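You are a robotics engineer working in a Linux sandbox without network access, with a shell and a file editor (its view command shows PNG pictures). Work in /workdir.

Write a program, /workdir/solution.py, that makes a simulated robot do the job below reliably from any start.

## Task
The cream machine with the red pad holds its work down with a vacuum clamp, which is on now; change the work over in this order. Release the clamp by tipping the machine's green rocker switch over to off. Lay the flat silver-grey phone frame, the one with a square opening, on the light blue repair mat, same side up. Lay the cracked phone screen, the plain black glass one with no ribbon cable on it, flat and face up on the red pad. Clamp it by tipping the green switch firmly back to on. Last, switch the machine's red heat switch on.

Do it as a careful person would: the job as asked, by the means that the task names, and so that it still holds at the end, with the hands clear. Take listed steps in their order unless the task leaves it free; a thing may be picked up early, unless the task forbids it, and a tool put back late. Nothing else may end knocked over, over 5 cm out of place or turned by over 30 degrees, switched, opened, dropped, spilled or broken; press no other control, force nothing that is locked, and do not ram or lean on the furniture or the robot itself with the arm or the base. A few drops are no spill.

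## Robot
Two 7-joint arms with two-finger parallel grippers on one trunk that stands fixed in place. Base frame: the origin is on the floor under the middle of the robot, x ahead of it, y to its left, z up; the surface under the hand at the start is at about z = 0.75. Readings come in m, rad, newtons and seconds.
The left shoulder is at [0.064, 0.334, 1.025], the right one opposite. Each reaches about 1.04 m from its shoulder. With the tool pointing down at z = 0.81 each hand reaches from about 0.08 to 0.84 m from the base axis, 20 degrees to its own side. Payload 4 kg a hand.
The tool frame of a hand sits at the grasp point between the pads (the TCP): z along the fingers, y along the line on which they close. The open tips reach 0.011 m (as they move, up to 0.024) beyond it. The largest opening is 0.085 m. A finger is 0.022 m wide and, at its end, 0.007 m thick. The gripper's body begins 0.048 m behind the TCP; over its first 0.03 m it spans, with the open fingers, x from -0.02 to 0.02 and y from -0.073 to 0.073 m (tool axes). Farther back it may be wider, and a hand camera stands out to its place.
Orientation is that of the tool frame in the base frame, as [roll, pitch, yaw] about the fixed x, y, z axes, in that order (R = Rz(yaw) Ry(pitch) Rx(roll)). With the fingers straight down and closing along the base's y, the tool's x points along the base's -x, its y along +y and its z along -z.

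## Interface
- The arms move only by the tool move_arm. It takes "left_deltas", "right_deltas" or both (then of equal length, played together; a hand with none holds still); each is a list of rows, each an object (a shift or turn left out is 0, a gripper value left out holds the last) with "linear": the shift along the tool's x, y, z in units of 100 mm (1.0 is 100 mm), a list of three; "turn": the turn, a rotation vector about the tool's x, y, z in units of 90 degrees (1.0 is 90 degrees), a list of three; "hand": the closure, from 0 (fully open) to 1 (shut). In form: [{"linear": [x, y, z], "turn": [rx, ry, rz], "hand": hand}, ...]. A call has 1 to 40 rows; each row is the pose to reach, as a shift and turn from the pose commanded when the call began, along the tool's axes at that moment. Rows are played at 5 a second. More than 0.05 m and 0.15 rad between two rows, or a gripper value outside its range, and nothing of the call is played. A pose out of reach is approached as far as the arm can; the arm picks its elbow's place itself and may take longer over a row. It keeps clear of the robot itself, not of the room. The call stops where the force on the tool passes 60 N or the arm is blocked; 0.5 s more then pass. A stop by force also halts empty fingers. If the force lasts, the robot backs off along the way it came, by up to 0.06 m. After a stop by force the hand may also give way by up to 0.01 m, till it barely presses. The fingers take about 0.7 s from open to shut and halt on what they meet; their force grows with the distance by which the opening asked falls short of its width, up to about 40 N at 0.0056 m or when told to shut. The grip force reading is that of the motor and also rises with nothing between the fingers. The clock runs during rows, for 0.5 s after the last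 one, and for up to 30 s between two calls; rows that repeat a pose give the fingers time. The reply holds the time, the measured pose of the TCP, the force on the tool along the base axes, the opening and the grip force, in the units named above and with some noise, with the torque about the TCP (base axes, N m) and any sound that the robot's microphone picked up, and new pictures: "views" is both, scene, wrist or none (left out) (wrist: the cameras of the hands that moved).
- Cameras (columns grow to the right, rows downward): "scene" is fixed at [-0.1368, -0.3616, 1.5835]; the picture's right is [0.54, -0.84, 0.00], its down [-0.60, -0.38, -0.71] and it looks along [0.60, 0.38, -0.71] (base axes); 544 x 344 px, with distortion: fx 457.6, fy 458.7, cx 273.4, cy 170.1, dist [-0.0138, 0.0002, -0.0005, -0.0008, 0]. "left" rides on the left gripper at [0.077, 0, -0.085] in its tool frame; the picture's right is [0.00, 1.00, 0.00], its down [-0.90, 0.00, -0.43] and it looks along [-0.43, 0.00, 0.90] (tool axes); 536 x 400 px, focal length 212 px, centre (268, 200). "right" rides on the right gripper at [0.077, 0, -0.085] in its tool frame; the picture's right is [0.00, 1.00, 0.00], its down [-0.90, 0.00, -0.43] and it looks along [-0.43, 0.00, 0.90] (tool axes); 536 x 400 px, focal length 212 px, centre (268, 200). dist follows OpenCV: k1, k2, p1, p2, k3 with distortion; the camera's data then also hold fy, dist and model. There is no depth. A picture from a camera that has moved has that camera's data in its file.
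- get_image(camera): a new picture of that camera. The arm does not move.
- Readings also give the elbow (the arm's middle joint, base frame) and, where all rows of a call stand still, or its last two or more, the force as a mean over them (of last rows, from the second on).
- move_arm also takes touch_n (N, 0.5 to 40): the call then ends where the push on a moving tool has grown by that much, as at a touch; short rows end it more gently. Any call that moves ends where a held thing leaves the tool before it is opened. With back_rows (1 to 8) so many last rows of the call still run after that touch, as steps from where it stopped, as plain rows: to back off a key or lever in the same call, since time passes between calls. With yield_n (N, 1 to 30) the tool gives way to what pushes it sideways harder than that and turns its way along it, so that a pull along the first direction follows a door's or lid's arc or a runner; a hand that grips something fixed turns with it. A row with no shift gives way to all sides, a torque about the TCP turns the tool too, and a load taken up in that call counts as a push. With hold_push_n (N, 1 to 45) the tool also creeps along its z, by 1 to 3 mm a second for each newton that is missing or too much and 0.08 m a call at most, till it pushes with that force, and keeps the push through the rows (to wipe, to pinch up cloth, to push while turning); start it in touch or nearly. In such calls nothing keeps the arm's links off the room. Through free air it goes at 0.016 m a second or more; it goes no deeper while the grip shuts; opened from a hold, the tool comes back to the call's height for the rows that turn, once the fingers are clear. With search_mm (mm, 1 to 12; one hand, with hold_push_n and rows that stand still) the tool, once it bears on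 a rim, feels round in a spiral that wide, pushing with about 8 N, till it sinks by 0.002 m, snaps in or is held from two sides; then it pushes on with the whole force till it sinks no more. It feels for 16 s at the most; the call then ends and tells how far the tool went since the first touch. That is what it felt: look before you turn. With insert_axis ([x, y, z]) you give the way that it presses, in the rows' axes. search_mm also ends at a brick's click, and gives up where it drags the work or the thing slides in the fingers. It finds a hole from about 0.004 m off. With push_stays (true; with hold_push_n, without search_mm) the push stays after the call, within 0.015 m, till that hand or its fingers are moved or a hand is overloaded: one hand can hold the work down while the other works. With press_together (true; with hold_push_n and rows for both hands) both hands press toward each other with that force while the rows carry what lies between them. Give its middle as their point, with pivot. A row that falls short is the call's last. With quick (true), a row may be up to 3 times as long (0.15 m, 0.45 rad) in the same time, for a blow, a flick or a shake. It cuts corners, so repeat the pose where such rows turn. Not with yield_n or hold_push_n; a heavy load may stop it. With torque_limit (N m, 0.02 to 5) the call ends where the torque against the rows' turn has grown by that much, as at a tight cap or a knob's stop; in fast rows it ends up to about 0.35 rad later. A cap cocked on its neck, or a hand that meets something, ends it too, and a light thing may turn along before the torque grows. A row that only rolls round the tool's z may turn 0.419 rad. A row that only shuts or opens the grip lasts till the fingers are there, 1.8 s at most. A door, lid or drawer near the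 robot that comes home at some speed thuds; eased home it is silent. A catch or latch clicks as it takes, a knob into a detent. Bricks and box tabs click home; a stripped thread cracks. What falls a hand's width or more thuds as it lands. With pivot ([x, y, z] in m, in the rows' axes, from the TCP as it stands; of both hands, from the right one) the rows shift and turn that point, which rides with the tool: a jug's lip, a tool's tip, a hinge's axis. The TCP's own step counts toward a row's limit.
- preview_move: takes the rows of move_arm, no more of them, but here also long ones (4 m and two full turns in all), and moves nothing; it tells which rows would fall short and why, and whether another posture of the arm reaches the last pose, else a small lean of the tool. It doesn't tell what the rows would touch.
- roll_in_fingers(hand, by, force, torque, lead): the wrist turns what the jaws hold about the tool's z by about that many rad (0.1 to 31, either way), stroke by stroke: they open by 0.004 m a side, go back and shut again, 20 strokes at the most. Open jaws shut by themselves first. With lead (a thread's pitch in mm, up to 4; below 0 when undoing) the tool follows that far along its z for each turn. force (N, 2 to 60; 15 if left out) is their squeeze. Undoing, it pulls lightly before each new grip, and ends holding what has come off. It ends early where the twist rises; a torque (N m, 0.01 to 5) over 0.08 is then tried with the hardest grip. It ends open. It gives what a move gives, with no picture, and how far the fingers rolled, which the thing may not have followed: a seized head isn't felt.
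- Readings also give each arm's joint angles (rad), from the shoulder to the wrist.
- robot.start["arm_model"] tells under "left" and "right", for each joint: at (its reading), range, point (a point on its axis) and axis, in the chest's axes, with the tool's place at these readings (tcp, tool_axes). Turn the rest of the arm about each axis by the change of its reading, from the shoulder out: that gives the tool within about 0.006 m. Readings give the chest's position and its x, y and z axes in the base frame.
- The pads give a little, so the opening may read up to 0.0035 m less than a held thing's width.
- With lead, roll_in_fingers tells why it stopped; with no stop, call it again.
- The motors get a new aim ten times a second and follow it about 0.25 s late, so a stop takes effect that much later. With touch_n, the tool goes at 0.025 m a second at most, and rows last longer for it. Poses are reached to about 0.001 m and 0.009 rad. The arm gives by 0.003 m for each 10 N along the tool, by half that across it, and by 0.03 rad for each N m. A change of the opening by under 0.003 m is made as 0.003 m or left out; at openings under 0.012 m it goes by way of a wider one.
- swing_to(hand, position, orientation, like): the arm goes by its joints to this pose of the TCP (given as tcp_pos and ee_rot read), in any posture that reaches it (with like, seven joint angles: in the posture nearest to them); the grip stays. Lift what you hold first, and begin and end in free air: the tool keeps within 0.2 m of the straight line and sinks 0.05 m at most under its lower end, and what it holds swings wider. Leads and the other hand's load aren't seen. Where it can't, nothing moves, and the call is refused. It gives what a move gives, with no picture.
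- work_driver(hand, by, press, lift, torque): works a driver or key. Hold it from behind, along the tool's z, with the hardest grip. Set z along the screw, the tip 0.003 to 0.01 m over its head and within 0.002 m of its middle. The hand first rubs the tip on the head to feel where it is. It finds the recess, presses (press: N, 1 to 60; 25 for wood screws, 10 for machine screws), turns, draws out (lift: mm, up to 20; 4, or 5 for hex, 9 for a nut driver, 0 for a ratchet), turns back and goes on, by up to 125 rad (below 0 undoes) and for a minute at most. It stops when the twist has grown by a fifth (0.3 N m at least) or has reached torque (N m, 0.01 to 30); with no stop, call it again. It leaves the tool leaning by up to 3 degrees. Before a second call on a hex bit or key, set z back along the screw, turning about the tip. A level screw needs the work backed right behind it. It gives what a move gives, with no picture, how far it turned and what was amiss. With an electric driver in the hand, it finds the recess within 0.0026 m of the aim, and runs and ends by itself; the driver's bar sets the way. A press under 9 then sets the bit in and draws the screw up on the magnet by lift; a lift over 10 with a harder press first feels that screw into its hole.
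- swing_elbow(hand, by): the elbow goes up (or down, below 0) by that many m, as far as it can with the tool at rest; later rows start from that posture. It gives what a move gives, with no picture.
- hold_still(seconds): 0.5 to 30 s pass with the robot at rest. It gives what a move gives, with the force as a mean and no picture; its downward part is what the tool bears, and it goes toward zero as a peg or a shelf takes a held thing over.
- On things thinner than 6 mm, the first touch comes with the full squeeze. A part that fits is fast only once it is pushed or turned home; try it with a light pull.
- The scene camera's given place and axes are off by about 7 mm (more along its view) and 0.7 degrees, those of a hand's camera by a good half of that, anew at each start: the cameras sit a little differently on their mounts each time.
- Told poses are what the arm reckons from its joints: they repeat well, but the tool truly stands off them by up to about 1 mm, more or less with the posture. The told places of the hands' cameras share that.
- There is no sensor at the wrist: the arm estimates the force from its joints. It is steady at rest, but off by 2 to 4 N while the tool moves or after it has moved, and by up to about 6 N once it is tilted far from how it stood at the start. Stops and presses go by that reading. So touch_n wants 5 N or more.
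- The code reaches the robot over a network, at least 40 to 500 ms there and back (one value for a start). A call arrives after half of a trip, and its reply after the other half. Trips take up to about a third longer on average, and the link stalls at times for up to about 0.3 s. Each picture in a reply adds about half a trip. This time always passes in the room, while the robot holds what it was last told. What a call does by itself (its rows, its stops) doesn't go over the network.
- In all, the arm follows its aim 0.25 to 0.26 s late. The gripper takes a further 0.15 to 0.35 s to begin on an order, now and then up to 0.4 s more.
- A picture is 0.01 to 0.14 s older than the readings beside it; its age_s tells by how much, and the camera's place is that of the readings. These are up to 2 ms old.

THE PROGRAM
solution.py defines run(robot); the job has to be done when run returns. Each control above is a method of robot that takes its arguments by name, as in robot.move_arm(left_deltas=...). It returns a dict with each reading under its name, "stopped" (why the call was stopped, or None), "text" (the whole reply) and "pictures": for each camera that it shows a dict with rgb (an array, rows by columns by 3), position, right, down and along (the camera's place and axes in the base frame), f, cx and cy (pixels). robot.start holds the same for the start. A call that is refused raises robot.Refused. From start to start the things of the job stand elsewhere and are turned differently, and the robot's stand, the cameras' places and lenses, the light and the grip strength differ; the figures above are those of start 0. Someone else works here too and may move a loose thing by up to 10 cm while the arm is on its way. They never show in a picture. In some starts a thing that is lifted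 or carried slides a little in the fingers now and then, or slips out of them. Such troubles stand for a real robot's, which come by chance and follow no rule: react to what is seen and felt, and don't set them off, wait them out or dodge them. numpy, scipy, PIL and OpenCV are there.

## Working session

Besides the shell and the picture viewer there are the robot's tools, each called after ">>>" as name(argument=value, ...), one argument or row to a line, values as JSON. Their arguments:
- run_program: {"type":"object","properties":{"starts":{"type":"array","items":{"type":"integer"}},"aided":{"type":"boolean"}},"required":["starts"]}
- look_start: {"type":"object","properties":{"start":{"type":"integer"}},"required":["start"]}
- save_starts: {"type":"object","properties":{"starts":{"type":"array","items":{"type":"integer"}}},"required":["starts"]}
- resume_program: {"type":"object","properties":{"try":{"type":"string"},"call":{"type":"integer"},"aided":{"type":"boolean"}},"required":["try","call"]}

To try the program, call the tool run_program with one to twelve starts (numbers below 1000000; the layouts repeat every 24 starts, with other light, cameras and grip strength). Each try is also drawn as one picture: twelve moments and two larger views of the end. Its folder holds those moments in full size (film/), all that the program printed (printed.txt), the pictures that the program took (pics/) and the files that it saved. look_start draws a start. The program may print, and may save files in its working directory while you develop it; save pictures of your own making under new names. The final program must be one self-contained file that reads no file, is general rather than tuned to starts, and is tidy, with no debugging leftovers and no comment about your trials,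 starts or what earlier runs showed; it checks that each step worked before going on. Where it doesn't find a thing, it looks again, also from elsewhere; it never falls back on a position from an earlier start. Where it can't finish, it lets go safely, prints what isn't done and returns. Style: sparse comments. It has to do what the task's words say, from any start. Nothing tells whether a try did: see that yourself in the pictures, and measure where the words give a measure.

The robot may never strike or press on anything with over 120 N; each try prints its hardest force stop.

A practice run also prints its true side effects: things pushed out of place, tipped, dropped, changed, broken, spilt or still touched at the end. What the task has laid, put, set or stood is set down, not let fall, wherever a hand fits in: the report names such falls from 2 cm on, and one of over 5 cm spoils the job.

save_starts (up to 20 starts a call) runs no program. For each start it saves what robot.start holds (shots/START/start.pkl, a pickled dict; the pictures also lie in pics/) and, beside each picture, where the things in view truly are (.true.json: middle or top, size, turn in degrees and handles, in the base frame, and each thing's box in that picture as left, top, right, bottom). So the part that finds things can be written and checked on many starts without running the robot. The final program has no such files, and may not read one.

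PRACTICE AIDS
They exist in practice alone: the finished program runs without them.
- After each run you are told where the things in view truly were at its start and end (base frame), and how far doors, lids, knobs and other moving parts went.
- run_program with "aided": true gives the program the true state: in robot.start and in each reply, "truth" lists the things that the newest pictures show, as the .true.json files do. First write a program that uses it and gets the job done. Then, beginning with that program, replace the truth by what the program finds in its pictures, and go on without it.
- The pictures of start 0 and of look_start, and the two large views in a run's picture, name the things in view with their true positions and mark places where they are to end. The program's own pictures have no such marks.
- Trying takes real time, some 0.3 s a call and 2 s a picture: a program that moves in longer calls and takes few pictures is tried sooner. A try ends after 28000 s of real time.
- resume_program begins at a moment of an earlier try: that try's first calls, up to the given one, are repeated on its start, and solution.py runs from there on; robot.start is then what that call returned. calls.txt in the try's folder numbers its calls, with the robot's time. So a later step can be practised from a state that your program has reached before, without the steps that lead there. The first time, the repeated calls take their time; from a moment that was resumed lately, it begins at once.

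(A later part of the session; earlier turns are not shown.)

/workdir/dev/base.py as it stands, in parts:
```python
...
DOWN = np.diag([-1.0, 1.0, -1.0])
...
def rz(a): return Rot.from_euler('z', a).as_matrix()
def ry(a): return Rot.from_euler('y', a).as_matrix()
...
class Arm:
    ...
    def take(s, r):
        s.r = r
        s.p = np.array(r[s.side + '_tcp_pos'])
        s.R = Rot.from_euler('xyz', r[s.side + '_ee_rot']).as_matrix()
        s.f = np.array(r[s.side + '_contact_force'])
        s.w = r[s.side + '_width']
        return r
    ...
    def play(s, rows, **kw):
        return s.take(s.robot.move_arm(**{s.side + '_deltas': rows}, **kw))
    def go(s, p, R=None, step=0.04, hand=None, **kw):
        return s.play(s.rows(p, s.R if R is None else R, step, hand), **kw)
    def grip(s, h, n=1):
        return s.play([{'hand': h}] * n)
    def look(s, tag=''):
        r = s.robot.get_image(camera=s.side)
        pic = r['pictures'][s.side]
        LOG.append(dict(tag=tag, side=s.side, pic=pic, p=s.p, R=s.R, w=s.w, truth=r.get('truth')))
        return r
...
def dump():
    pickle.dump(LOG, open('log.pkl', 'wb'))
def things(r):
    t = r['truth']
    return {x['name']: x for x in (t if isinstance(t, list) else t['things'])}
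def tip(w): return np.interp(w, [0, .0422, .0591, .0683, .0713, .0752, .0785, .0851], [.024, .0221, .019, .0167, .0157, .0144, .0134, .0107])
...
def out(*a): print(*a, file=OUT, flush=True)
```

>>> run_program(
  starts=[1],
  aided=true,
)

```text
start 1: the program ran to its end; ended at 155 s after 123 calls; force stops 0; side effects: none; picture: runs/009_start1/film.png
truly, at the start (base frame, m): vacuum switch middle [0.35, -0.205, 0.811], turned to 9.0 degrees (shut -9.0, open 9.0); phone midframe middle [0.427, -0.246, 0.832], turned 92.0 degrees; silicone repair mat middle [0.447, 0.152, 0.753], turned -90.0 degrees; cracked phone screen middle [0.347, 0.213, 0.754], turned -93.0 degrees; separator pad top [0.45, -0.255, 0.83], turned -90.0 degrees; heat switch middle [0.35, -0.175, 0.811], turned to -9.0 degrees (shut -9.0, open 9.0); glass cleaner spray trigger middle [0.74, -0.125, 0.93], turned to -0.0 degrees (shut 0.0, open 20.0); curing box lid middle [0.454, -0.55, 0.804], turned to -0.0 degrees (shut 0.0, open 105.0); temperature dial middle [0.349, -0.325, 0.818], turned to 0.0 degrees (shut 0.0, open 270.0); phone circuit board middle [0.525, 0.076, 0.754], turned -92.0 degrees; test button middle [0.649, 0.015, 0.77], slid to -0.0 (shut 0.0, open 0.003); phone circuit board middle [0.569, 0.084, 0.754], turned -88.0 degrees; cleaning brush middle [0.458, 0.076, 0.761], turned 45.0 degrees; glass cleaner spray middle [0.71, -0.12, 0.862], turned 170.0 degrees; nylon pry stick middle [0.452, 0.04, 0.754], turned 26.0 degrees; flux brush middle [0.452, 0.006, 0.756], turned 26.0 degrees
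truly, at the end (base frame, m): vacuum switch middle [0.35, -0.205, 0.811], turned to 9.0 degrees (shut -9.0, open 9.0); phone midframe middle [0.427, -0.246, 0.832], turned 92.0 degrees; silicone repair mat middle [0.447, 0.151, 0.753], turned -90.0 degrees; cracked phone screen middle [0.357, 0.212, 0.754], turned -93.0 degrees; separator pad top [0.45, -0.255, 0.83], turned -90.0 degrees; heat switch middle [0.35, -0.175, 0.811], turned to -9.0 degrees (shut -9.0, open 9.0); label scrap middle [0.418, 0.304, 0.753], turned -90.0 degrees; sim card middle [0.456, 0.152, 0.753], turned -90.0 degrees; steel opening pick middle [0.474, 0.239, 0.753], turned -90.0 degrees; sim eject pin middle [0.461, 0.151, 0.753], turned -90.0 degrees; polyimide tape strip middle [0.482, 0.246, 0.754], turned -90.0 degrees; camera lens cover middle [0.49, 0.259, 0.755], turned -90.0 degrees; plastic opening pick middle [0.492, 0.271, 0.753], turned -30.0 degrees; plastic opening pick middle [0.497, 0.273, 0.754], turned -5.0 degrees; old glue string middle [0.497, 0.289, 0.754], turned -90.0 degrees; cleaning brush middle [0.458, 0.076, 0.761], turned 45.0 degrees
truly, parts that move: vacuum switch turns from -9 (shut) to 9 (open) degrees: 9 at the start, 9 to 9 on the way, 9 at the end; heat switch turns from -9 (shut) to 9 (open) degrees: -9 at the start, -9 to -9 on the way, -9 at the end; glass cleaner spray trigger turns from 0 (shut) to 20 (open) degrees: -0 at the start, -0 to -0 on the way, -0 at the end; curing box lid turns from 0 (shut) to 105 (open) degrees: -0 at the start, -0 to -0 on the way, -0 at the end; temperature dial turns from 0 (shut) to 270 (open) degrees: 0 at the start, 0 to 0 on the way, 0 at the end; test button slides from 0 (shut) to 3 (open) mm: -0 at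 the start, -0 to -0 on the way, -0 at the end; tweezer leaf turns from 0 (shut) to 3 (open) degrees: -0 at the start, -0 to -0 on the way, -0 at the end
```

```bash
cd /workdir; cat runs/009*/out.txt
```

```text
cracked 0.0757 0.0712 0.0003 | w76.5 h+2.7 g0.1 f1.3 | w71.5 h+0.7 g1.2 f1.4 | w71.2 h+16.0 g0.1 f-0.7 | [0.348, 0.213, 0.754] 0 
cracked 0.0751 0.0706 0.0003 | w75.2 h+1.4 g0.1 f0.7 | w71.5 h+1.0 g1.9 f3.7 | w71.2 h+15.3 g0.1 f-1.2 | [0.348, 0.213, 0.754] 0 
cracked 0.07450000000000001 0.07 0.0003 | w74.5 h+1.2 g0.2 f0.4 | w70.7 h+0.9 g1.8 f4.2 | w70.5 h+16.3 g0.1 f-0.1 | [0.348, 0.213, 0.754] 0 
cracked 0.07350000000000001 0.069 0.0003 | w73.2 h+0.6 g0.0 f0.3 | w69.5 h+0.9 g1.6 f5.2 | w69.3 h+15.0 g0.1 f-1.9 | [0.348, 0.213, 0.754] 0 
cracked 0.07250000000000001 0.068 0.0003 | w72.5 h+0.6 g0.3 f2.4 | w66.8 h+1.3 g3.6 f8.0 | w69.3 h+15.6 g0.2 f0.9 | [0.349, 0.213, 0.754] 0 
cracked 0.0757 0.0712 -0.001 | w76.0 h+0.2 g0.0 f1.5 | w72.0 h+0.2 g0.9 f3.6 | w72.0 h+15.2 g0.2 f0.2 | [0.349, 0.213, 0.754] 0 
cracked 0.0751 0.0706 -0.001 | w74.7 h+0.0 g0.1 f-0.3 | w71.2 h+0.4 g1.3 f2.1 | w70.7 h+15.2 g0.2 f1.6 | [0.351, 0.213, 0.754] 0 
cracked 0.07450000000000001 0.07 -0.001 | w75.2 h+0.0 g0.7 f1.0 | w71.2 h+0.4 g2.2 f5.6 | w70.5 h+14.1 g0.1 f0.6 | [0.351, 0.213, 0.754] 0 
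cracked 0.07350000000000001 0.069 -0.001 | w73.2 h-0.1 g0.1 f-0.6 | w70.0 h+1.1 g2.1 f5.1 | w69.3 h+14.8 g0.1 f-0.4 | [0.352, 0.213, 0.754] 0 
cracked 0.07250000000000001 0.068 -0.001 | w72.7 h+0.2 g2.0 f4.4 | w68.8 h+1.2 g3.4 f9.2 | w67.5 h+3.8 g0.0 f-0.8 LEFT | [0.352, 0.213, 0.754] 0 
cracked 0.0757 0.0712 -0.004 | w76.7 h-0.3 g3.0 f6.1 | w72.0 h+0.0 g4.1 f9.5 | w70.7 h+5.0 g0.1 f0.5 LEFT | [0.354, 0.212, 0.754] 0 
cracked 0.0751 0.0706 -0.004 | w76.0 h-0.4 g2.0 f7.9 | w72.0 h-0.2 g6.7 f10.8 | w70.0 h+5.1 g0.0 f-0.3 LEFT | [0.355, 0.212, 0.754] 0 
cracked 0.07450000000000001 0.07 -0.004 | w75.5 h-0.5 g1.9 f7.2 | w71.2 h+0.1 g6.5 f12.0 | w69.5 h+5.4 g0.1 f-1.5 LEFT | [0.355, 0.212, 0.754] 0 
cracked 0.07350000000000001 0.069 -0.004 | w74.0 h-0.2 g2.2 f8.3 | w70.5 h+0.1 g6.0 f13.2 | w68.8 h+4.8 g0.1 f-0.2 LEFT | [0.356, 0.212, 0.754] 0 
cracked 0.07250000000000001 0.068 -0.004 | w73.5 h-0.5 g2.5 f9.9 | w69.3 h+0.8 g7.1 f15.0 | w67.5 h+5.2 g0.1 f0.3 LEFT | [0.357, 0.212, 0.754] 0 
```

```bash
cd /workdir; cat dev/base.py > solution.py; cat >> solution.py <<'E'
def run(robot):
    L, R = Arm(robot, 'left'), Arm(robot, 'right')
    A = R
    out(things(robot.start)['phone midframe'])
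    Rr = ry(0.06) @ rz(-np.pi/2) @ DOWN
    y = -0.335
    A.go([0.46, y, 0.88], Rr)
    out('far finger inner edge on far plate edge')
    for x in np.arange(0.456, 0.4675, 0.0005):
        A.go([x, y, 0.848], Rr)
        A.go([x, y, 0.836], Rr, step=0.001, touch_n=5)
        q = A.p + A.R @ [0, A.w/2, tip(A.w)]
        out(q.round(4), A.f, A.w, bool(A.r['stopped']))
    A.go([0.46, y, 0.88], Rr)
    Rr = ry(-0.06) @ rz(-np.pi/2) @ DOWN
    out('near finger inner edge on near plate edge')
    for x in np.arange(0.444, 0.4325, -0.0005):
        A.go([x, y, 0.848], Rr)
        A.go([x, y, 0.836], Rr, step=0.001, touch_n=5)
        q = A.p + A.R @ [0, -A.w/2, tip(A.w)]
        out(q.round(4), A.f, A.w, bool(A.r['stopped']))
    A.go([0.46, y, 0.88], Rr)
    out(things(A.r)['phone midframe'])
E
python3 - <<'E'
import cv2
im=cv2.imread('/workdir/runs/008_start0/film.png'); print(im.shape)
cv2.imwrite('/workdir/dev/v.png',im[:im.shape[0]//3])
E
```

```text
(1000, 1280, 3)
```

>>> run_program(
  starts=[24],
  aided=true,
)

```text
start 24: the program ran to its end; ended at 188 s after 99 calls; force stops 0; side effects: none; picture: runs/010_start24/film.png
truly, at the start (base frame, m): vacuum switch middle [0.35, -0.205, 0.811], turned to 9.0 degrees (shut -9.0, open 9.0); phone midframe middle [0.435, -0.235, 0.832], turned -83.0 degrees; silicone repair mat middle [0.447, 0.151, 0.753], turned -90.0 degrees; cracked phone screen middle [0.347, 0.213, 0.754], turned -93.0 degrees; separator pad top [0.45, -0.255, 0.83], turned -90.0 degrees; heat switch middle [0.35, -0.175, 0.811], turned to -9.0 degrees (shut -9.0, open 9.0); temperature dial middle [0.349, -0.325, 0.818], turned to 0.0 degrees (shut 0.0, open 270.0); heated screen separator middle [0.412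, -0.255, 0.79], turned -90.0 degrees; tweezer leaf middle [0.389, 0.021, 0.757], turned to -0.0 degrees (shut 0.0, open 3.0); black tweezers middle [0.387, 0.018, 0.754], turned -132.0 degrees; cross precision screwdriver middle [0.437, 0.01, 0.759], turned 26.0 degrees; cleaning brush middle [0.458, 0.076, 0.761], turned 45.0 degrees; small glue tube middle [0.377, -0.008, 0.757], turned -142.0 degrees; flux syringe middle [0.43, -0.017, 0.759], turned 26.0 degrees; steel probe middle [0.448, 0.026, 0.755], turned 18.0 degrees; nylon pry stick middle [0.452, 0.04, 0.754], turned 26.0 degrees
truly, at the end (base frame, m): vacuum switch middle [0.35, -0.205, 0.811], turned to 9.0 degrees (shut -9.0, open 9.0); phone midframe middle [0.435, -0.235, 0.832], turned -83.0 degrees; silicone repair mat middle [0.447, 0.151, 0.753], turned -90.0 degrees; cracked phone screen middle [0.347, 0.213, 0.754], turned -93.0 degrees; separator pad top [0.45, -0.255, 0.83], turned -90.0 degrees; heat switch middle [0.35, -0.175, 0.811], turned to -9.0 degrees (shut -9.0, open 9.0); temperature dial middle [0.349, -0.325, 0.818], turned to 0.0 degrees (shut 0.0, open 270.0); heated screen separator middle [0.412, -0.255, 0.79], turned -90.0 degrees; heated screen separator cord middle [0.611, -0.245, 0.76]; curing box lid middle [0.454, -0.55, 0.804], turned to -0.0 degrees (shut 0.0, open 105.0); uv curing box middle [0.426, -0.55, 0.773], turned -90.0 degrees; flat precision screwdriver middle [0.555, -0.122, 0.755], turned 3.0 degrees; star precision screwdriver middle [0.55, -0.095, 0.755], turned -6.0 degrees; heated screen separator plug middle [0.735, -0.25, 0.765], turned -90.0 degrees; curing start button middle [0.366, -0.63, 0.798], slid to -0.0 (shut 0.0, open 0.003); glass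 cleaner spray middle [0.71, -0.12, 0.862], turned 170.0 degrees
truly, parts that move: vacuum switch turns from -9 (shut) to 9 (open) degrees: 9 at the start, 9 to 9 on the way, 9 at the end; heat switch turns from -9 (shut) to 9 (open) degrees: -9 at the start, -9 to -9 on the way, -9 at the end; temperature dial turns from 0 (shut) to 270 (open) degrees: 0 at the start, 0 to 0 on the way, 0 at the end; tweezer leaf turns from 0 (shut) to 3 (open) degrees: -0 at the start, -0 to -0 on the way, -0 at the end; curing box lid turns from 0 (shut) to 105 (open) degrees: -0 at the start, -0 to -0 on the way, -0 at the end; curing start button slides from 0 (shut) to 3 (open) mm: -0 at the start, -0 to -0 on the way, -0 at the end
```

```bash
cd /workdir; cat runs/010*/out.txt
```

```text
{'name': 'phone midframe', 'centre': [0.435, -0.235, 0.832], 'size': [0.158, 0.074, 0.002], 'yaw': -83.0, 'tilt': 0, 'foot_top_z': [0.83, 0.833]}
far finger inner edge on far plate edge
[ 0.4984 -0.3351  0.8305] [0.7 0.3 0.8] 0.0853 True
[ 0.4983 -0.335   0.8303] [0.6 1.2 1.2] 0.0853 True
[ 0.4996 -0.335   0.8302] [-0.8  1.2  1.7] 0.0857 True
[ 0.5004 -0.3352  0.8304] [1.4 1.1 0.6] 0.0853 True
[ 0.4997 -0.3346  0.8305] [0.6 1.1 1.6] 0.0853 True
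[ 0.5006 -0.3358  0.83  ] [0.8 0.8 0.5] 0.0853 True
[ 0.5014 -0.3344  0.8295] [0.7 0.7 0.4] 0.0853 True
[ 0.5016 -0.3352  0.8289] [0.1 1.  0.9] 0.0853 True
[ 0.502  -0.3353  0.8293] [-0.4  1.2  1.6] 0.0853 True
[ 0.5036 -0.3356  0.8289] [0.3 0.3 1.9] 0.0853 True
[ 0.5036 -0.3348  0.8287] [0.9 2.1 1.9] 0.0857 True
[ 0.5044 -0.3346  0.829 ] [-0.5  0.6  2.6] 0.0853 True
[ 0.504  -0.3349  0.8288] [-0.3  0.5  2.4] 0.0857 True
[ 0.506  -0.3349  0.8283] [2.  0.6 1.3] 0.0853 True
[ 0.5053 -0.3356  0.8285] [2.5 0.8 1.6] 0.0853 True
[ 0.5067 -0.335   0.8271] [1.8 0.4 0.6] 0.0853 True
[ 0.5055 -0.3349  0.8287] [1.  0.5 0.7] 0.0853 True
[ 0.5066 -0.3349  0.8269] [ 2.2  2.1 -0.2] 0.0853 True
[ 0.507  -0.3353  0.8252] [1.1 0.5 0.5] 0.0853 True
[ 0.5079 -0.3357  0.8246] [-0.2 -0.3  4.3] 0.0853 False
[ 0.5083 -0.3349  0.8254] [1.3 1.4 0. ] 0.0853 True
[ 0.5086 -0.3351  0.8252] [-0.2  0.5  0.4] 0.0853 True
[ 0.5088 -0.3349  0.8254] [ 0.2 -0.1  0.7] 0.0853 True
[ 0.5091 -0.3351  0.8251] [0.5 0.6 1. ] 0.0853 True
near finger inner edge on near plate edge
[ 0.4013 -0.335   0.8305] [1.1 1.4 0.3] 0.0853 True
[ 0.4019 -0.3354  0.8308] [0.9 0.9 0.9] 0.0853 True
[ 0.4008 -0.3347  0.8305] [0.8 1.2 0.8] 0.0853 True
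[ 0.4    -0.3349  0.8305] [1.2 1.2 1.2] 0.0853 True
[ 0.4005 -0.335   0.8305] [0.9 1.1 1.4] 0.0853 True
[ 0.3991 -0.3353  0.8304] [1.2 1.4 1.1] 0.0853 True
[ 0.3991 -0.3347  0.8304] [ 0.3  2.  -0.6] 0.0853 True
[ 0.3979 -0.3346  0.8293] [0.8 1.  1.5] 0.0853 True
[ 0.398  -0.3347  0.8293] [0.8 1.4 0.9] 0.0853 True
[ 0.3975 -0.3348  0.8293] [1.3 0.4 1.8] 0.0853 True
[ 0.3965 -0.3347  0.829 ] [0.8 1.9 1.5] 0.0853 True
[ 0.3965 -0.335   0.829 ] [0.4 1.3 0.4] 0.0853 True
[ 0.3965 -0.335   0.8291] [0.9 1.6 1.1] 0.0853 True
[ 0.3953 -0.3348  0.829 ] [0.2 0.5 0.2] 0.0853 True
[ 0.3953 -0.3347  0.829 ] [-0.1  0.9  1. ] 0.0853 True
[ 0.3943 -0.3352  0.8288] [0.7 0.6 0.5] 0.0853 True
[ 0.3948 -0.335   0.829 ] [0.5 0.6 1.4] 0.0853 True
[ 0.3931 -0.3352  0.8279] [-0.1  1.3  0.2] 0.0853 True
[ 0.3928 -0.3349  0.8275] [0.6 1.6 0.4] 0.0853 True
[ 0.393  -0.335   0.8254] [0.8 1.5 0.1] 0.0853 True
[ 0.3924 -0.335   0.8249] [0.1 0.1 1.2] 0.0853 True
[ 0.3925 -0.3347  0.8251] [0.2 1.1 0.7] 0.0853 True
[ 0.3917 -0.3351  0.8243] [0.4 1.1 4.6] 0.0857 False
[ 0.391  -0.3347  0.8243] [-0.5  0.5  3.9] 0.0857 False
{'name': 'phone midframe', 'centre': [0.435, -0.235, 0.832], 'size': [0.158, 0.074, 0.002], 'yaw': -83.0, 'tilt': 0, 'foot_top_z': [0.83, 0.833]}
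```

View /workdir/dev/v.png

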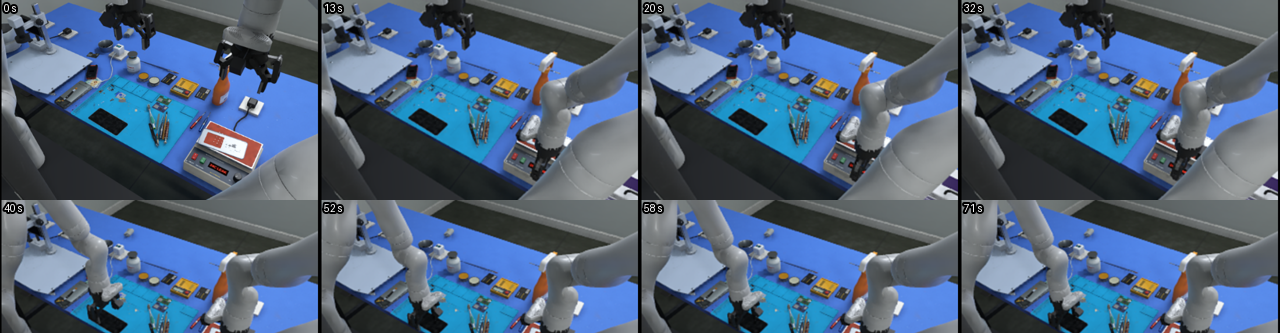

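```bash
cd /workdir; cat dev/base.py > solution.py; cat >> solution.py <<'E'
def run(robot):
    L, R = Arm(robot, 'left'), Arm(robot, 'right')
    A = L
    for y, pitch, z in ((0.392, 0, 0.75), (0.08, 0, 0.753), (0.08, 1.0, 0.753)):
        Rr = ry(-0.04) @ rz(np.pi/2) @ DOWN @ ry(pitch)
        k = np.array([-0.011 if pitch else 0, 0.0425, 0.0107])
        if y > 0.3: Rr = ry(-0.2) @ rz(np.pi/2) @ DOWN
        out('pitch', pitch, (Rr @ k).round(4), Rr[:, 2].round(2))
        A.go(np.array([0.30, y, 0.83]) - Rr @ k, Rr)
        x0 = 0.3 if y > 0.3 else 0.297
        for x in np.arange(x0 + 0.004, x0 - 0.0016, -0.0004):
            A.go(np.array([x, y, z + 0.004]) - Rr @ k, Rr)
            A.go(np.array([x, y, z - 0.007]) - Rr @ k, Rr, step=0.001, touch_n=5)
            q = A.p + A.R @ k
            out('%.1f %.1f' % ((q[0] - x0) * 1e3, (q[2] - z) * 1e3), A.f[[0, 2]])
        A.go(np.array([0.30, y, 0.83]) - Rr @ k, Rr)
E
```

```text
(no output)
```

>>> run_program(
  starts=[24],
  aided=true,
)

```text
start 24: the program ran to its end; ended at 159 s after 90 calls; force stops 0; side effects: none; picture: runs/011_start24/film.png
truly, at the start (base frame, m): vacuum switch middle [0.35, -0.205, 0.811], turned to 9.0 degrees (shut -9.0, open 9.0); phone midframe middle [0.435, -0.235, 0.832], turned -83.0 degrees; silicone repair mat middle [0.447, 0.151, 0.753], turned -90.0 degrees; cracked phone screen middle [0.347, 0.213, 0.754], turned -93.0 degrees; separator pad top [0.45, -0.255, 0.83], turned -90.0 degrees; heat switch middle [0.35, -0.175, 0.811], turned to -9.0 degrees (shut -9.0, open 9.0); temperature dial middle [0.349, -0.325, 0.818], turned to 0.0 degrees (shut 0.0, open 270.0); heated screen separator middle [0.412, -0.255, 0.79], turned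 -90.0 degrees; tweezer leaf middle [0.389, 0.021, 0.757], turned to -0.0 degrees (shut 0.0, open 3.0); black tweezers middle [0.387, 0.018, 0.754], turned -132.0 degrees; cross precision screwdriver middle [0.437, 0.01, 0.759], turned 26.0 degrees; cleaning brush middle [0.458, 0.076, 0.761], turned 45.0 degrees; small glue tube middle [0.377, -0.008, 0.757], turned -142.0 degrees; flux syringe middle [0.43, -0.017, 0.759], turned 26.0 degrees; steel probe middle [0.448, 0.026, 0.755], turned 18.0 degrees; nylon pry stick middle [0.452, 0.04, 0.754], turned 26.0 degrees
truly, at the end (base frame, m): vacuum switch middle [0.35, -0.205, 0.811], turned to 9.0 degrees (shut -9.0, open 9.0); phone midframe middle [0.435, -0.235, 0.832], turned -83.0 degrees; silicone repair mat middle [0.447, 0.151, 0.753], turned -90.0 degrees; cracked phone screen middle [0.348, 0.213, 0.754], turned -93.0 degrees; separator pad top [0.45, -0.255, 0.83], turned -90.0 degrees; heat switch middle [0.35, -0.175, 0.811], turned to -9.0 degrees (shut -9.0, open 9.0); tweezer leaf middle [0.39, 0.021, 0.757], turned to -0.0 degrees (shut 0.0, open 3.0); small glue tube middle [0.377, -0.008, 0.757], turned -142.0 degrees; cross precision screwdriver middle [0.437, 0.01, 0.759], turned 26.0 degrees; cleaning brush middle [0.459, 0.076, 0.761], turned 45.0 degrees; steel probe middle [0.449, 0.026, 0.755], turned 18.0 degrees; nylon pry stick middle [0.453, 0.04, 0.754], turned 27.0 degrees; flux syringe middle [0.43, -0.017, 0.759], turned 26.0 degrees; flux brush middle [0.453, 0.006, 0.756], turned 26.0 degrees; phone circuit board middle [0.526, 0.076, 0.754], turned -92.0 degrees; steel opening pick middle [0.475, 0.239, 0.753], turned -90.0 degrees
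truly, parts that move: vacuum switch turns from -9 (shut) to 9 (open) degrees: 9 at the start, 9 to 9 on the way, 9 at the end; heat switch turns from -9 (shut) to 9 (open) degrees: -9 at the start, -9 to -9 on the way, -9 at the end; temperature dial turns from 0 (shut) to 270 (open) degrees: 0 at the start, 0 to 0 on the way, 0 at the end; tweezer leaf turns from 0 (shut) to 3 (open) degrees: -0 at the start, -0 to -0 on the way, -0 at the end
```

```bash
cd /workdir; cat runs/011*/out.txt | tr '\n' ';'
```

```text
pitch 0 [-0.0395  0.     -0.0189] [ 0.2   0.   -0.98];3.7 0.6 [-0.3  3. ];3.8 0.8 [-0.2  1.4];2.8 0.6 [ 0.1 -0.3];3.5 0.7 [0.2 0.8];3.1 0.6 [-0.4  0.3];3.5 0.6 [-0.3  1.4];2.4 0.5 [0.3 0.5];0.9 -0.6 [-3.2  1.9];3.1 0.7 [-1.9  2. ];1.4 0.0 [-0.9 -0.5];1.0 -0.6 [-2.1  3.7];2.0 0.3 [ 0.5 -0.6];1.0 1.5 [0.3 0.1];0.3 1.4 [ 0.5 -1. ];pitch 0 [-0.042   0.     -0.0124] [ 0.04  0.   -1.  ];4.6 0.1 [1.3 0.8];3.6 0.3 [0.3 0.8];2.6 0.2 [1.9 1.5];3.0 0.2 [-0.6  0.9];2.9 0.2 [0.8 1.1];1.4 0.1 [0.2 0. ];1.6 0.1 [0.5 1.3];0.7 -0.2 [-0.6 -1.4];1.2 0.1 [-1.1  1.6];-0.2 -1.5 [-1.5  0.6];1.0 -0.1 [0.5 0.1];-0.3 -3.1 [0.2 1.2];-1.2 -4.0 [-1.5  1.4];-0.3 -3.4 [ 1.5 -1.9];pitch 1.0 [-0.0419 -0.0031 -0.0167] [ 0.02 -0.84 -0.54];3.3 0.0 [-2.1  1.7];3.8 0.1 [-1.5  2.3];2.8 -0.1 [-0.1  2. ];3.1 0.1 [0.1 3. ];2.2 -0.1 [-0.6  2. ];1.3 -0.0 [-2.2  2.4];1.6 0.1 [-0.8  1.4];0.3 -0.3 [-1.5 -0.2];1.6 0.1 [-0.8  0.9];-0.2 -3.6 [-0.9  1.3];0.1 -3.4 [-1.5  3.1];-0.2 -3.9 [-3.4  1.4];-0.1 -3.4 [-2.5  3. ];-1.0 -3.8 [-1.   1.5];
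```

```bash
cd /workdir; cat dev/base.py > solution.py; cat >> solution.py <<'E'
def st(A, z, name, tag):
    t = things(A.r).get(name, {})
    out(tag, A.r['clock'], A.p, 'w%.1f h%+.1f g%.1f%s' % (A.w * 1e3, (A.p[2] - tip(A.w) - z) * 1e3, A.r[A.side + '_grip_force'], ' LEFT' if 'left the tool' in (A.r['stopped'] or '') else ''), A.f, t.get('centre'), t.get('yaw'), t.get('tilt'))
def run(robot):
    L, R = Arm(robot, 'left'), Arm(robot, 'right')
    A = L; name = 'cracked phone screen'; z = 0.753
    c = np.array(things(robot.start)[name]['centre'])
    R0 = rz(np.radians(87)) @ DOWN
    A.go([c[0], c[1], 0.82], R0, hand=0.4); A.look()
    A.go([c[0], c[1], 0.782], R0)
    A.go([c[0], c[1], 0.77], R0, step=0.001, touch_n=5); st(A, z, name, 'touch')
    zz = A.p[2] - 0.001
    A.go([c[0], c[1], zz], R0); st(A, z, name, 'press')
    A.go([c[0], c[1] - 0.02, zz], R0, step=0.004); st(A, z, name, 'drag')
    A.go([c[0], c[1] - 0.02, zz], DOWN); st(A, z, name, 'turn')
    A.go([0.325, c[1] - 0.02, zz], DOWN, step=0.004); st(A, z, name, 'drag')
    A.go([0.325, c[1] - 0.02, 0.80], DOWN); A.grip(0); A.look()
    t = things(A.r)[name]; c = np.array(t['centre']); a = (np.radians(t['yaw']) + np.pi / 2) % np.pi - np.pi / 2
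    out(things(A.r)['silicone repair mat'])
    if abs(a) < 0.4:
        R1 = rz(a) @ DOWN
        g = c + R1[:, 0] * 0.048
        A.go([g[0], g[1], 0.80], R1); A.go([g[0], g[1], 0.761], R1); st(A, z, name, 'down')
        for w in (0.0765, 0.073, 0.080, 0.072, 0.080, 0.071, 0.080, 0.070, 0.08, 0.068, 0):
            A.grip(1 - w / 0.085); st(A, z, name, 'grip %.4f' % w)
        A.go([g[0], g[1], 0.80], R1, step=0.01); st(A, z, name, 'lift')
        A.take(robot.hold_still(seconds=10)); A.look(); st(A, z, name, 'held')
    dump()
E
```

```text
(no output)
```

>>> run_program(
  starts=[24],
  aided=true,
)

```text
start 24: the program ran to its end; ended at 19 s after 11 calls; force stops 0; side effects: none; picture: runs/012_start24/film.png
truly, at the start (base frame, m): vacuum switch middle [0.35, -0.205, 0.811], turned to 9.0 degrees (shut -9.0, open 9.0); phone midframe middle [0.435, -0.235, 0.832], turned -83.0 degrees; silicone repair mat middle [0.447, 0.151, 0.753], turned -90.0 degrees; cracked phone screen middle [0.347, 0.213, 0.754], turned -93.0 degrees; separator pad top [0.45, -0.255, 0.83], turned -90.0 degrees; heat switch middle [0.35, -0.175, 0.811], turned to -9.0 degrees (shut -9.0, open 9.0); temperature dial middle [0.349, -0.325, 0.818], turned to 0.0 degrees (shut 0.0, open 270.0); heated screen separator middle [0.412, -0.255, 0.79], turned -90.0 degrees; tweezer leaf middle [0.389, 0.021, 0.757], turned to -0.0 degrees (shut 0.0, open 3.0); black tweezers middle [0.387, 0.018, 0.754], turned -132.0 degrees; cross precision screwdriver middle [0.437, 0.01, 0.759], turned 26.0 degrees; cleaning brush middle [0.458, 0.076, 0.761], turned 45.0 degrees; small glue tube middle [0.377, -0.008, 0.757], turned -142.0 degrees; flux syringe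 middle [0.43, -0.017, 0.759], turned 26.0 degrees; steel probe middle [0.448, 0.026, 0.755], turned 18.0 degrees; nylon pry stick middle [0.452, 0.04, 0.754], turned 26.0 degrees
truly, at the end (base frame, m): vacuum switch middle [0.35, -0.205, 0.811], turned to 9.0 degrees (shut -9.0, open 9.0); phone midframe middle [0.435, -0.235, 0.832], turned -83.0 degrees; silicone repair mat middle [0.447, 0.151, 0.753], turned -90.0 degrees; cracked phone screen middle [0.347, 0.213, 0.754], turned -93.0 degrees; separator pad top [0.45, -0.255, 0.83], turned -90.0 degrees; heat switch middle [0.35, -0.175, 0.811], turned to -9.0 degrees (shut -9.0, open 9.0); sim card middle [0.456, 0.152, 0.753], turned -90.0 degrees; sim eject pin middle [0.461, 0.151, 0.753], turned -90.0 degrees; side key middle [0.449, 0.277, 0.754], turned -90.0 degrees; speaker mesh strip middle [0.453, 0.282, 0.753], turned -90.0 degrees; steel opening pick middle [0.474, 0.239, 0.753], turned -90.0 degrees; cleaning brush middle [0.458, 0.076, 0.761], turned 45.0 degrees; camera lens cover middle [0.49, 0.259, 0.755], turned -90.0 degrees; black tweezers middle [0.387, 0.018, 0.754], turned -132.0 degrees; tweezer leaf middle [0.389, 0.021, 0.757], turned to -0.0 degrees (shut 0.0, open 3.0); plastic opening pick middle [0.492, 0.271, 0.753], turned -30.0 degrees
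truly, parts that move: vacuum switch turns from -9 (shut) to 9 (open) degrees: 9 at the start, 9 to 9 on the way, 9 at the end; heat switch turns from -9 (shut) to 9 (open) degrees: -9 at the start, -9 to -9 on the way, -9 at the end; temperature dial turns from 0 (shut) to 270 (open) degrees: 0 at the start, 0 to 0 on the way, 0 at the end; tweezer leaf turns from 0 (shut) to 3 (open) degrees: -0 at the start, -0 to -0 on the way, -0 at the end
```

```bash
cd /workdir; cat runs/012*/out.txt
```

```text
touch 7.5 [0.3466 0.2128 0.7754] w51.1 h+1.9 g0.3 [-1.7 -1.4  1.7] [0.347, 0.213, 0.754] -93.0 0
press 8.5 [0.3467 0.2127 0.7753] w51.5 h+1.9 g0.3 [-1.7 -0.5  3.3] [0.347, 0.213, 0.754] -93.0 0
drag 10.3 [0.3471 0.1943 0.7752] w51.5 h+1.8 g0.9 [-0.4  3.1  4.3] [0.348, 0.213, 0.754] -93.0 0
turn 13.5 [0.3473 0.1914 0.7752] w52.6 h+2.0 g1.7 [-0.3 -0.3  6.8] [0.348, 0.213, 0.754] -93.0 0
drag 15.7 [0.3277 0.1924 0.7751] w51.5 h+1.7 g0.8 [4.3 0.8 6.7] [0.347, 0.213, 0.754] -93.0 0
{'name': 'silicone repair mat', 'centre': [0.447, 0.151, 0.753], 'size': [0.45, 0.3, 0.006], 'yaw': -90.0, 'tilt': 0, 'foot_top_z': [0.75, 0.756]}
```

```bash
cd /workdir; cat >> dev/base.py <<'E'
def st(A, z, name, tag):
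    t = things(A.r).get(name, {})
    out(tag, A.r['clock'], A.p, 'w%.1f h%+.1f g%.1f%s' % (A.w * 1e3, (A.p[2] - tip(A.w) - z) * 1e3, A.r[A.side + '_grip_force'], ' LEFT' if 'left the tool' in (A.r['stopped'] or '') else ''), A.f, t.get('centre'), t.get('yaw'), t.get('tilt'))
E
cat dev/base.py > solution.py; cat >> solution.py <<'E'
def run(robot):
    L, R = Arm(robot, 'left'), Arm(robot, 'right')
    A = L; name = 'cracked phone screen'; z = 0.753
    c = np.array(things(robot.start)[name]['centre'])
    R0 = rz(np.radians(87)) @ DOWN
    A.go([c[0], c[1], 0.82], R0, hand=0); A.look()
    A.go([c[0], c[1], 0.775], R0)
    A.go([c[0], c[1], 0.76], R0, step=0.001, touch_n=5); st(A, z, name, 'touch')
    zz = A.p[2] + 0.0036
    A.go([c[0], c[1], zz], R0); A.grip(1 - 0.075 / 0.085); st(A, z, name, 'cage')
    A.go([c[0] + 0.01, c[1], zz], R0, step=0.002); st(A, z, name, 'drag')
    A.go([c[0], c[1], zz], R0, step=0.002); st(A, z, name, 'drag')
    for a in (70, 50, 25, 0):
        A.go([c[0], c[1], zz], rz(np.radians(a)) @ DOWN); st(A, z, name, 'turn')
    A.grip(0); A.go([c[0], c[1], 0.80], DOWN);  A.look()
    t = things(A.r)[name]; c = np.array(t['centre']); a = (np.radians(t['yaw']) + np.pi / 2) % np.pi - np.pi / 2
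    if abs(a) < 0.4:
        R1 = rz(a) @ DOWN
        g = c - R1[:, 0] * 0.097
        A.go([g[0], g[1], 0.79], R1, hand=0.6); zz = z + tip(A.w) + 0.0002
        A.go([g[0], g[1], zz], R1); st(A, z, name, 'behind')
        g = g + R1[:, 0] * 0.028
        A.go([g[0], g[1], zz], R1, step=0.002); st(A, z, name, 'pushed')
        A.go([g[0] + 0.003, g[1], 0.8], R1); A.grip(0)
        t = things(A.r)[name]; c = np.array(t['centre']); a = (np.radians(t['yaw']) + np.pi / 2) % np.pi - np.pi / 2
        R1 = rz(a) @ DOWN
        g = c + R1[:, 0] * (c[0] - 0.281)
        A.go([g[0], g[1], 0.80], R1); A.go([g[0], g[1], 0.761], R1); st(A, z, name, 'down')
        for w in (0.0765, 0.073, 0.080, 0.072, 0.080, 0.071, 0.080, 0.070, 0.08, 0.068, 0):
            A.grip(1 - w / 0.085); st(A, z, name, 'grip %.4f' % w)
        A.go([g[0], g[1], 0.80], R1, step=0.01); st(A, z, name, 'lift')
        A.take(robot.hold_still(seconds=10)); A.look(); st(A, z, name, 'held')
    dump()
E
```

```text
(no output)
```

>>> run_program(
  starts=[24],
  aided=true,
)

```text
start 24: the program ran to its end; ended at 25 s after 15 calls; force stops 0; side effects: none; picture: runs/013_start24/film.png
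truly, at the start (base frame, m): vacuum switch middle [0.35, -0.205, 0.811], turned to 9.0 degrees (shut -9.0, open 9.0); phone midframe middle [0.435, -0.235, 0.832], turned -83.0 degrees; silicone repair mat middle [0.447, 0.151, 0.753], turned -90.0 degrees; cracked phone screen middle [0.347, 0.213, 0.754], turned -93.0 degrees; separator pad top [0.45, -0.255, 0.83], turned -90.0 degrees; heat switch middle [0.35, -0.175, 0.811], turned to -9.0 degrees (shut -9.0, open 9.0); temperature dial middle [0.349, -0.325, 0.818], turned to 0.0 degrees (shut 0.0, open 270.0); heated screen separator middle [0.412, -0.255, 0.79], turned -90.0 degrees; tweezer leaf middle [0.389, 0.021, 0.757], turned to -0.0 degrees (shut 0.0, open 3.0); black tweezers middle [0.387, 0.018, 0.754], turned -132.0 degrees; cross precision screwdriver middle [0.437, 0.01, 0.759], turned 26.0 degrees; cleaning brush middle [0.458, 0.076, 0.761], turned 45.0 degrees; small glue tube middle [0.377, -0.008, 0.757], turned -142.0 degrees; flux syringe middle [0.43, -0.017, 0.759], turned 26.0 degrees; steel probe middle [0.448, 0.026, 0.755], turned 18.0 degrees; nylon pry stick middle [0.452, 0.04, 0.754], turned 26.0 degrees
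truly, at the end (base frame, m): vacuum switch middle [0.35, -0.205, 0.811], turned to 9.0 degrees (shut -9.0, open 9.0); phone midframe middle [0.435, -0.235, 0.832], turned -83.0 degrees; silicone repair mat middle [0.447, 0.151, 0.753], turned -90.0 degrees; cracked phone screen middle [0.346, 0.212, 0.754], turned -96.0 degrees; separator pad top [0.45, -0.255, 0.83], turned -90.0 degrees; heat switch middle [0.35, -0.175, 0.811], turned to -9.0 degrees (shut -9.0, open 9.0); side key middle [0.449, 0.277, 0.754], turned -90.0 degrees; sim card middle [0.456, 0.152, 0.753], turned -90.0 degrees; speaker mesh strip middle [0.453, 0.282, 0.753], turned -90.0 degrees; steel opening pick middle [0.474, 0.239, 0.753], turned -90.0 degrees; sim eject pin middle [0.461, 0.151, 0.753], turned -90.0 degrees; polyimide tape strip middle [0.482, 0.246, 0.754], turned -90.0 degrees; camera lens cover middle [0.49, 0.259, 0.755], turned -90.0 degrees; plastic opening pick middle [0.492, 0.271, 0.753], turned -30.0 degrees; plastic opening pick middle [0.497, 0.272, 0.754], turned -5.0 degrees; old glue string middle [0.497, 0.289, 0.754], turned -90.0 degrees
truly, parts that move: vacuum switch turns from -9 (shut) to 9 (open) degrees: 9 at the start, 9 to 9 on the way, 9 at the end; heat switch turns from -9 (shut) to 9 (open) degrees: -9 at the start, -9 to -9 on the way, -9 at the end; temperature dial turns from 0 (shut) to 270 (open) degrees: 0 at the start, 0 to 0 on the way, 0 at the end; tweezer leaf turns from 0 (shut) to 3 (open) degrees: -0 at the start, -0 to -0 on the way, -0 at the end
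```

```bash
cd /workdir; cat runs/013*/out.txt
```

```text
touch 8.4 [0.3466 0.2122 0.7637] w85.3 h+0.0 g0.0 [-1.   0.2  1.5] [0.347, 0.213, 0.754] -93.0 0
cage 10.7 [0.3471 0.214  0.7676] w75.2 h+0.2 g0.1 [-0.4 -0.2  0.7] [0.347, 0.213, 0.754] -93.0 0
drag 12.6 [0.3557 0.2125 0.7687] w76.3 h+1.6 g2.1 [-4.1  0.4  3.8] [0.348, 0.213, 0.754] -93.0 0
drag 14.4 [0.351  0.2128 0.7673] w77.0 h+0.4 g2.2 [2.1 1.8 4.6] [0.348, 0.213, 0.754] -93.0 0
turn 15.8 [0.3467 0.2128 0.7685] w76.7 h+1.6 g2.4 [3.7 1.9 5.3] [0.346, 0.213, 0.754] -94.0 0
turn 17.4 [0.3467 0.2127 0.7684] w77.0 h+1.5 g3.1 [ 0.3 -0.7  8.2] [0.345, 0.212, 0.754] -95.0 0
turn 19.5 [0.3459 0.2134 0.7675] w77.8 h+0.9 g4.9 [ 0.6 -0.7 11.2] [0.345, 0.212, 0.754] -95.0 0
turn 21.2 [0.3466 0.2138 0.7671] w78.1 h+0.6 g4.3 [-1.2 -0.7 10.7] [0.346, 0.212, 0.754] -95.0 0
```

```bash
cd /workdir; cat dev/base.py > solution.py; cat >> solution.py <<'E'
def run(robot):
    L, R = Arm(robot, 'left'), Arm(robot, 'right')
    A = L; name = 'cracked phone screen'; z = 0.753
    def pose():
        t = things(A.r)[name]
        return np.array(t['centre']), rz(np.radians(t['yaw'] % 180)) @ DOWN
    c, R0 = pose()
    A.go([c[0], c[1], 0.82], R0, hand=0.3); A.look()
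    A.go([c[0], c[1], 0.776], R0)
    for k in range(3):
        A.play([{'linear': [0, 0, 0.03]}]); st(A, z, name, 'top')
    A.go([c[0], c[1], 0.79], R0); A.grip(0)
    for depth in (0.007, 0.011, 0.015):
        for w in (0.071, 0.068):
            c, R0 = pose()
            A.go([c[0], c[1], 0.775], R0); A.grip(1 - 0.077 / 0.085)
            A.go([c[0], c[1], z + tip(0.072) - depth], R0, step=0.002); st(A, z, name, 'press %.3f' % depth)
            A.grip(1 - w / 0.085); st(A, z, name, ' grip %.3f' % w)
            A.play([{'linear': [0, 0, -0.01 * k]} for k in range(1, int(depth * 1e3) + 9)]); st(A, z, name, ' lift')
            A.go([c[0], c[1], z + tip(0.07) + 0.001], R0); A.grip(0)
    c, R0 = pose()
    A.go([c[0], c[1], 0.79], R0); A.grip(0.6)
    g = c - R0[:, 0] * 0.097
    A.go([g[0], g[1], 0.79], R0); zz = z + tip(A.w) - 0.001
    A.go([g[0], g[1], zz], R0, step=0.004); st(A, z, name, 'behind')
    A.play([{'linear': [0.02 * k, 0, 0]} for k in range(1, 11)]); st(A, z, name, 'pushed')
    A.go([g[0], g[1], 0.80], R0)
E
```

```text
(no output)
```

>>> run_program(
  starts=[24],
  aided=true,
)

```text
start 24: the program ran to its end; ended at 97 s after 56 calls; force stops 0; side effects: none; picture: runs/014_start24/film.png
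truly, at the start (base frame, m): vacuum switch middle [0.35, -0.205, 0.811], turned to 9.0 degrees (shut -9.0, open 9.0); phone midframe middle [0.435, -0.235, 0.832], turned -83.0 degrees; silicone repair mat middle [0.447, 0.151, 0.753], turned -90.0 degrees; cracked phone screen middle [0.347, 0.213, 0.754], turned -93.0 degrees; separator pad top [0.45, -0.255, 0.83], turned -90.0 degrees; heat switch middle [0.35, -0.175, 0.811], turned to -9.0 degrees (shut -9.0, open 9.0); temperature dial middle [0.349, -0.325, 0.818], turned to 0.0 degrees (shut 0.0, open 270.0); heated screen separator middle [0.412, -0.255, 0.79], turned -90.0 degrees; tweezer leaf middle [0.389, 0.021, 0.757], turned to -0.0 degrees (shut 0.0, open 3.0); black tweezers middle [0.387, 0.018, 0.754], turned -132.0 degrees; cross precision screwdriver middle [0.437, 0.01, 0.759], turned 26.0 degrees; cleaning brush middle [0.458, 0.076, 0.761], turned 45.0 degrees; small glue tube middle [0.377, -0.008, 0.757], turned -142.0 degrees; flux syringe middle [0.43, -0.017, 0.759], turned 26.0 degrees; steel probe middle [0.448, 0.026, 0.755], turned 18.0 degrees; nylon pry stick middle [0.452, 0.04, 0.754], turned 26.0 degrees
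truly, at the end (base frame, m): vacuum switch middle [0.35, -0.205, 0.811], turned to 9.0 degrees (shut -9.0, open 9.0); phone midframe middle [0.435, -0.235, 0.832], turned -83.0 degrees; silicone repair mat middle [0.447, 0.151, 0.753], turned -90.0 degrees; cracked phone screen middle [0.351, 0.199, 0.754], turned -93.0 degrees; separator pad top [0.45, -0.255, 0.83], turned -90.0 degrees; heat switch middle [0.35, -0.175, 0.811], turned to -9.0 degrees (shut -9.0, open 9.0); side key middle [0.449, 0.277, 0.754], turned -90.0 degrees; speaker mesh strip middle [0.453, 0.281, 0.753], turned -90.0 degrees; sensor flex board middle [0.465, 0.355, 0.755], turned -90.0 degrees; steel opening pick middle [0.474, 0.238, 0.753], turned -90.0 degrees; plastic opening pick middle [0.492, 0.271, 0.753], turned -30.0 degrees; spare phone display middle [0.384, 0.445, 0.755], turned -94.0 degrees; spare phone display middle [0.385, 0.446, 0.758], turned -92.0 degrees; polyimide tape strip middle [0.482, 0.246, 0.754], turned -90.0 degrees; spare phone display middle [0.384, 0.445, 0.752], turned -94.0 degrees; spare phone display middle [0.387, 0.447, 0.761], turned -91.0 degrees
truly, parts that move: vacuum switch turns from -9 (shut) to 9 (open) degrees: 9 at the start, 9 to 9 on the way, 9 at the end; heat switch turns from -9 (shut) to 9 (open) degrees: -9 at the start, -9 to -9 on the way, -9 at the end; temperature dial turns from 0 (shut) to 270 (open) degrees: 0 at the start, 0 to 0 on the way, 0 at the end; tweezer leaf turns from 0 (shut) to 3 (open) degrees: -0 at the start, -0 to -0 on the way, -0 at the end
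```

```bash
cd /workdir; cat runs/014*/out.txt
```

```text
top 5.7 [0.3466 0.2131 0.7736] w59.8 h+1.8 g0.1 [-2.   0.5  2.7] [0.347, 0.213, 0.754] -93.0 0
top 6.6 [0.347  0.2131 0.7731] w60.5 h+1.5 g2.1 [-2.5  0.5  9.2] [0.348, 0.213, 0.754] -93.0 0
top 7.6 [0.3474 0.2129 0.7727] w61.6 h+1.3 g4.1 [-3.3  1.  15.3] [0.348, 0.213, 0.754] -93.0 0
press 0.007 14.8 [0.349  0.2132 0.7659] w79.6 h-0.0 g3.6 [-1.3  2.  10.3] [0.348, 0.213, 0.754] -93.0 0
 grip 0.071 16.9 [0.35   0.213  0.7679] w74.2 h+0.2 g6.9 [-0.4  1.3 15. ] [0.349, 0.213, 0.754] -93.0 0
 lift 19.1 [0.3494 0.2129 0.7696] w71.3 h+0.9 g0.3 LEFT [ 1.  -0.7  1.9] [0.349, 0.213, 0.754] -93.0 0
press 0.007 26.8 [0.35   0.2115 0.7659] w79.6 h-0.0 g4.5 [-1.8 -1.1 12.4] [0.349, 0.212, 0.754] -93.0 0
 grip 0.068 28.4 [0.3497 0.2119 0.7687] w72.0 h+0.2 g10.7 [-3.3  0.9 17.9] [0.35, 0.212, 0.754] -93.0 0
 lift 31.3 [0.3499 0.2127 0.7725] w68.0 h+2.7 g0.0 LEFT [0.4 0.5 0. ] [0.35, 0.212, 0.754] -93.0 0
press 0.011 39.3 [0.3506 0.2123 0.765 ] w81.4 h-0.2 g11.0 [-1.1  0.  19.9] [0.35, 0.212, 0.754] -93.0 0
 grip 0.071 40.4 [0.3504 0.2122 0.7668] w77.8 h+0.2 g17.7 [-1.   1.2 23.8] [0.35, 0.212, 0.754] -93.0 0
 lift 43.3 [0.35   0.2119 0.7689] w71.6 h+0.3 g1.1 LEFT [ 0.1 -0.2  2.5] [0.35, 0.212, 0.754] -93.0 0
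press 0.011 51.1 [0.3501 0.212  0.7649] w81.7 h-0.2 g11.2 [-1.6  0.8 21.1] [0.35, 0.212, 0.754] -93.0 0
 grip 0.068 52.3 [0.3497 0.212  0.7669] w76.7 h-0.0 g15.8 [-3.7  1.4 27.5] [0.35, 0.212, 0.754] -93.0 0
 lift 56.2 [0.3498 0.2119 0.7738] w78.1 h+7.3 g0.0 LEFT [-0.5  0.6 -2.2] [0.35, 0.212, 0.754] -93.0 0
press 0.015 64.7 [0.3507 0.2122 0.7633] w84.2 h-0.8 g14.8 [-2.2  1.2 24.6] [0.35, 0.212, 0.754] -93.0 0
 grip 0.071 66.2 [0.3508 0.2124 0.7651] w80.6 h-0.4 g16.5 [-3.2  3.  30.4] [0.35, 0.212, 0.754] -93.0 0
 lift 70.8 [0.3498 0.2125 0.772 ] w71.3 h+3.3 g0.1 LEFT [-1.3  0.7  0.7] [0.351, 0.212, 0.754] -93.0 0
press 0.015 78.9 [0.3501 0.2119 0.7643] w82.4 h-0.5 g16.1 [-3.8  2.6 29.3] [0.35, 0.212, 0.754] -93.0 0
 grip 0.068 80.5 [0.3508 0.2119 0.7663] w78.5 h-0.1 g20.8 [-5.1  2.  34.6] [0.35, 0.212, 0.754] -93.0 0
 lift 85.1 [0.3503 0.2114 0.7724] w78.1 h+5.9 g0.2 LEFT [-0.4  0.2 -0.9] [0.351, 0.212, 0.754] -93.0 0
behind 93.4 [0.3562 0.3089 0.7758] w34.9 h+0.4 g0.0 [-0.2  0.9  6.6] [0.351, 0.212, 0.754] -93.0 0
pushed 96.2 [0.3558 0.2904 0.7761] w34.9 h+0.7 g0.6 [-0.2  5.5  5.5] [0.351, 0.2, 0.754] -93.0 0
```

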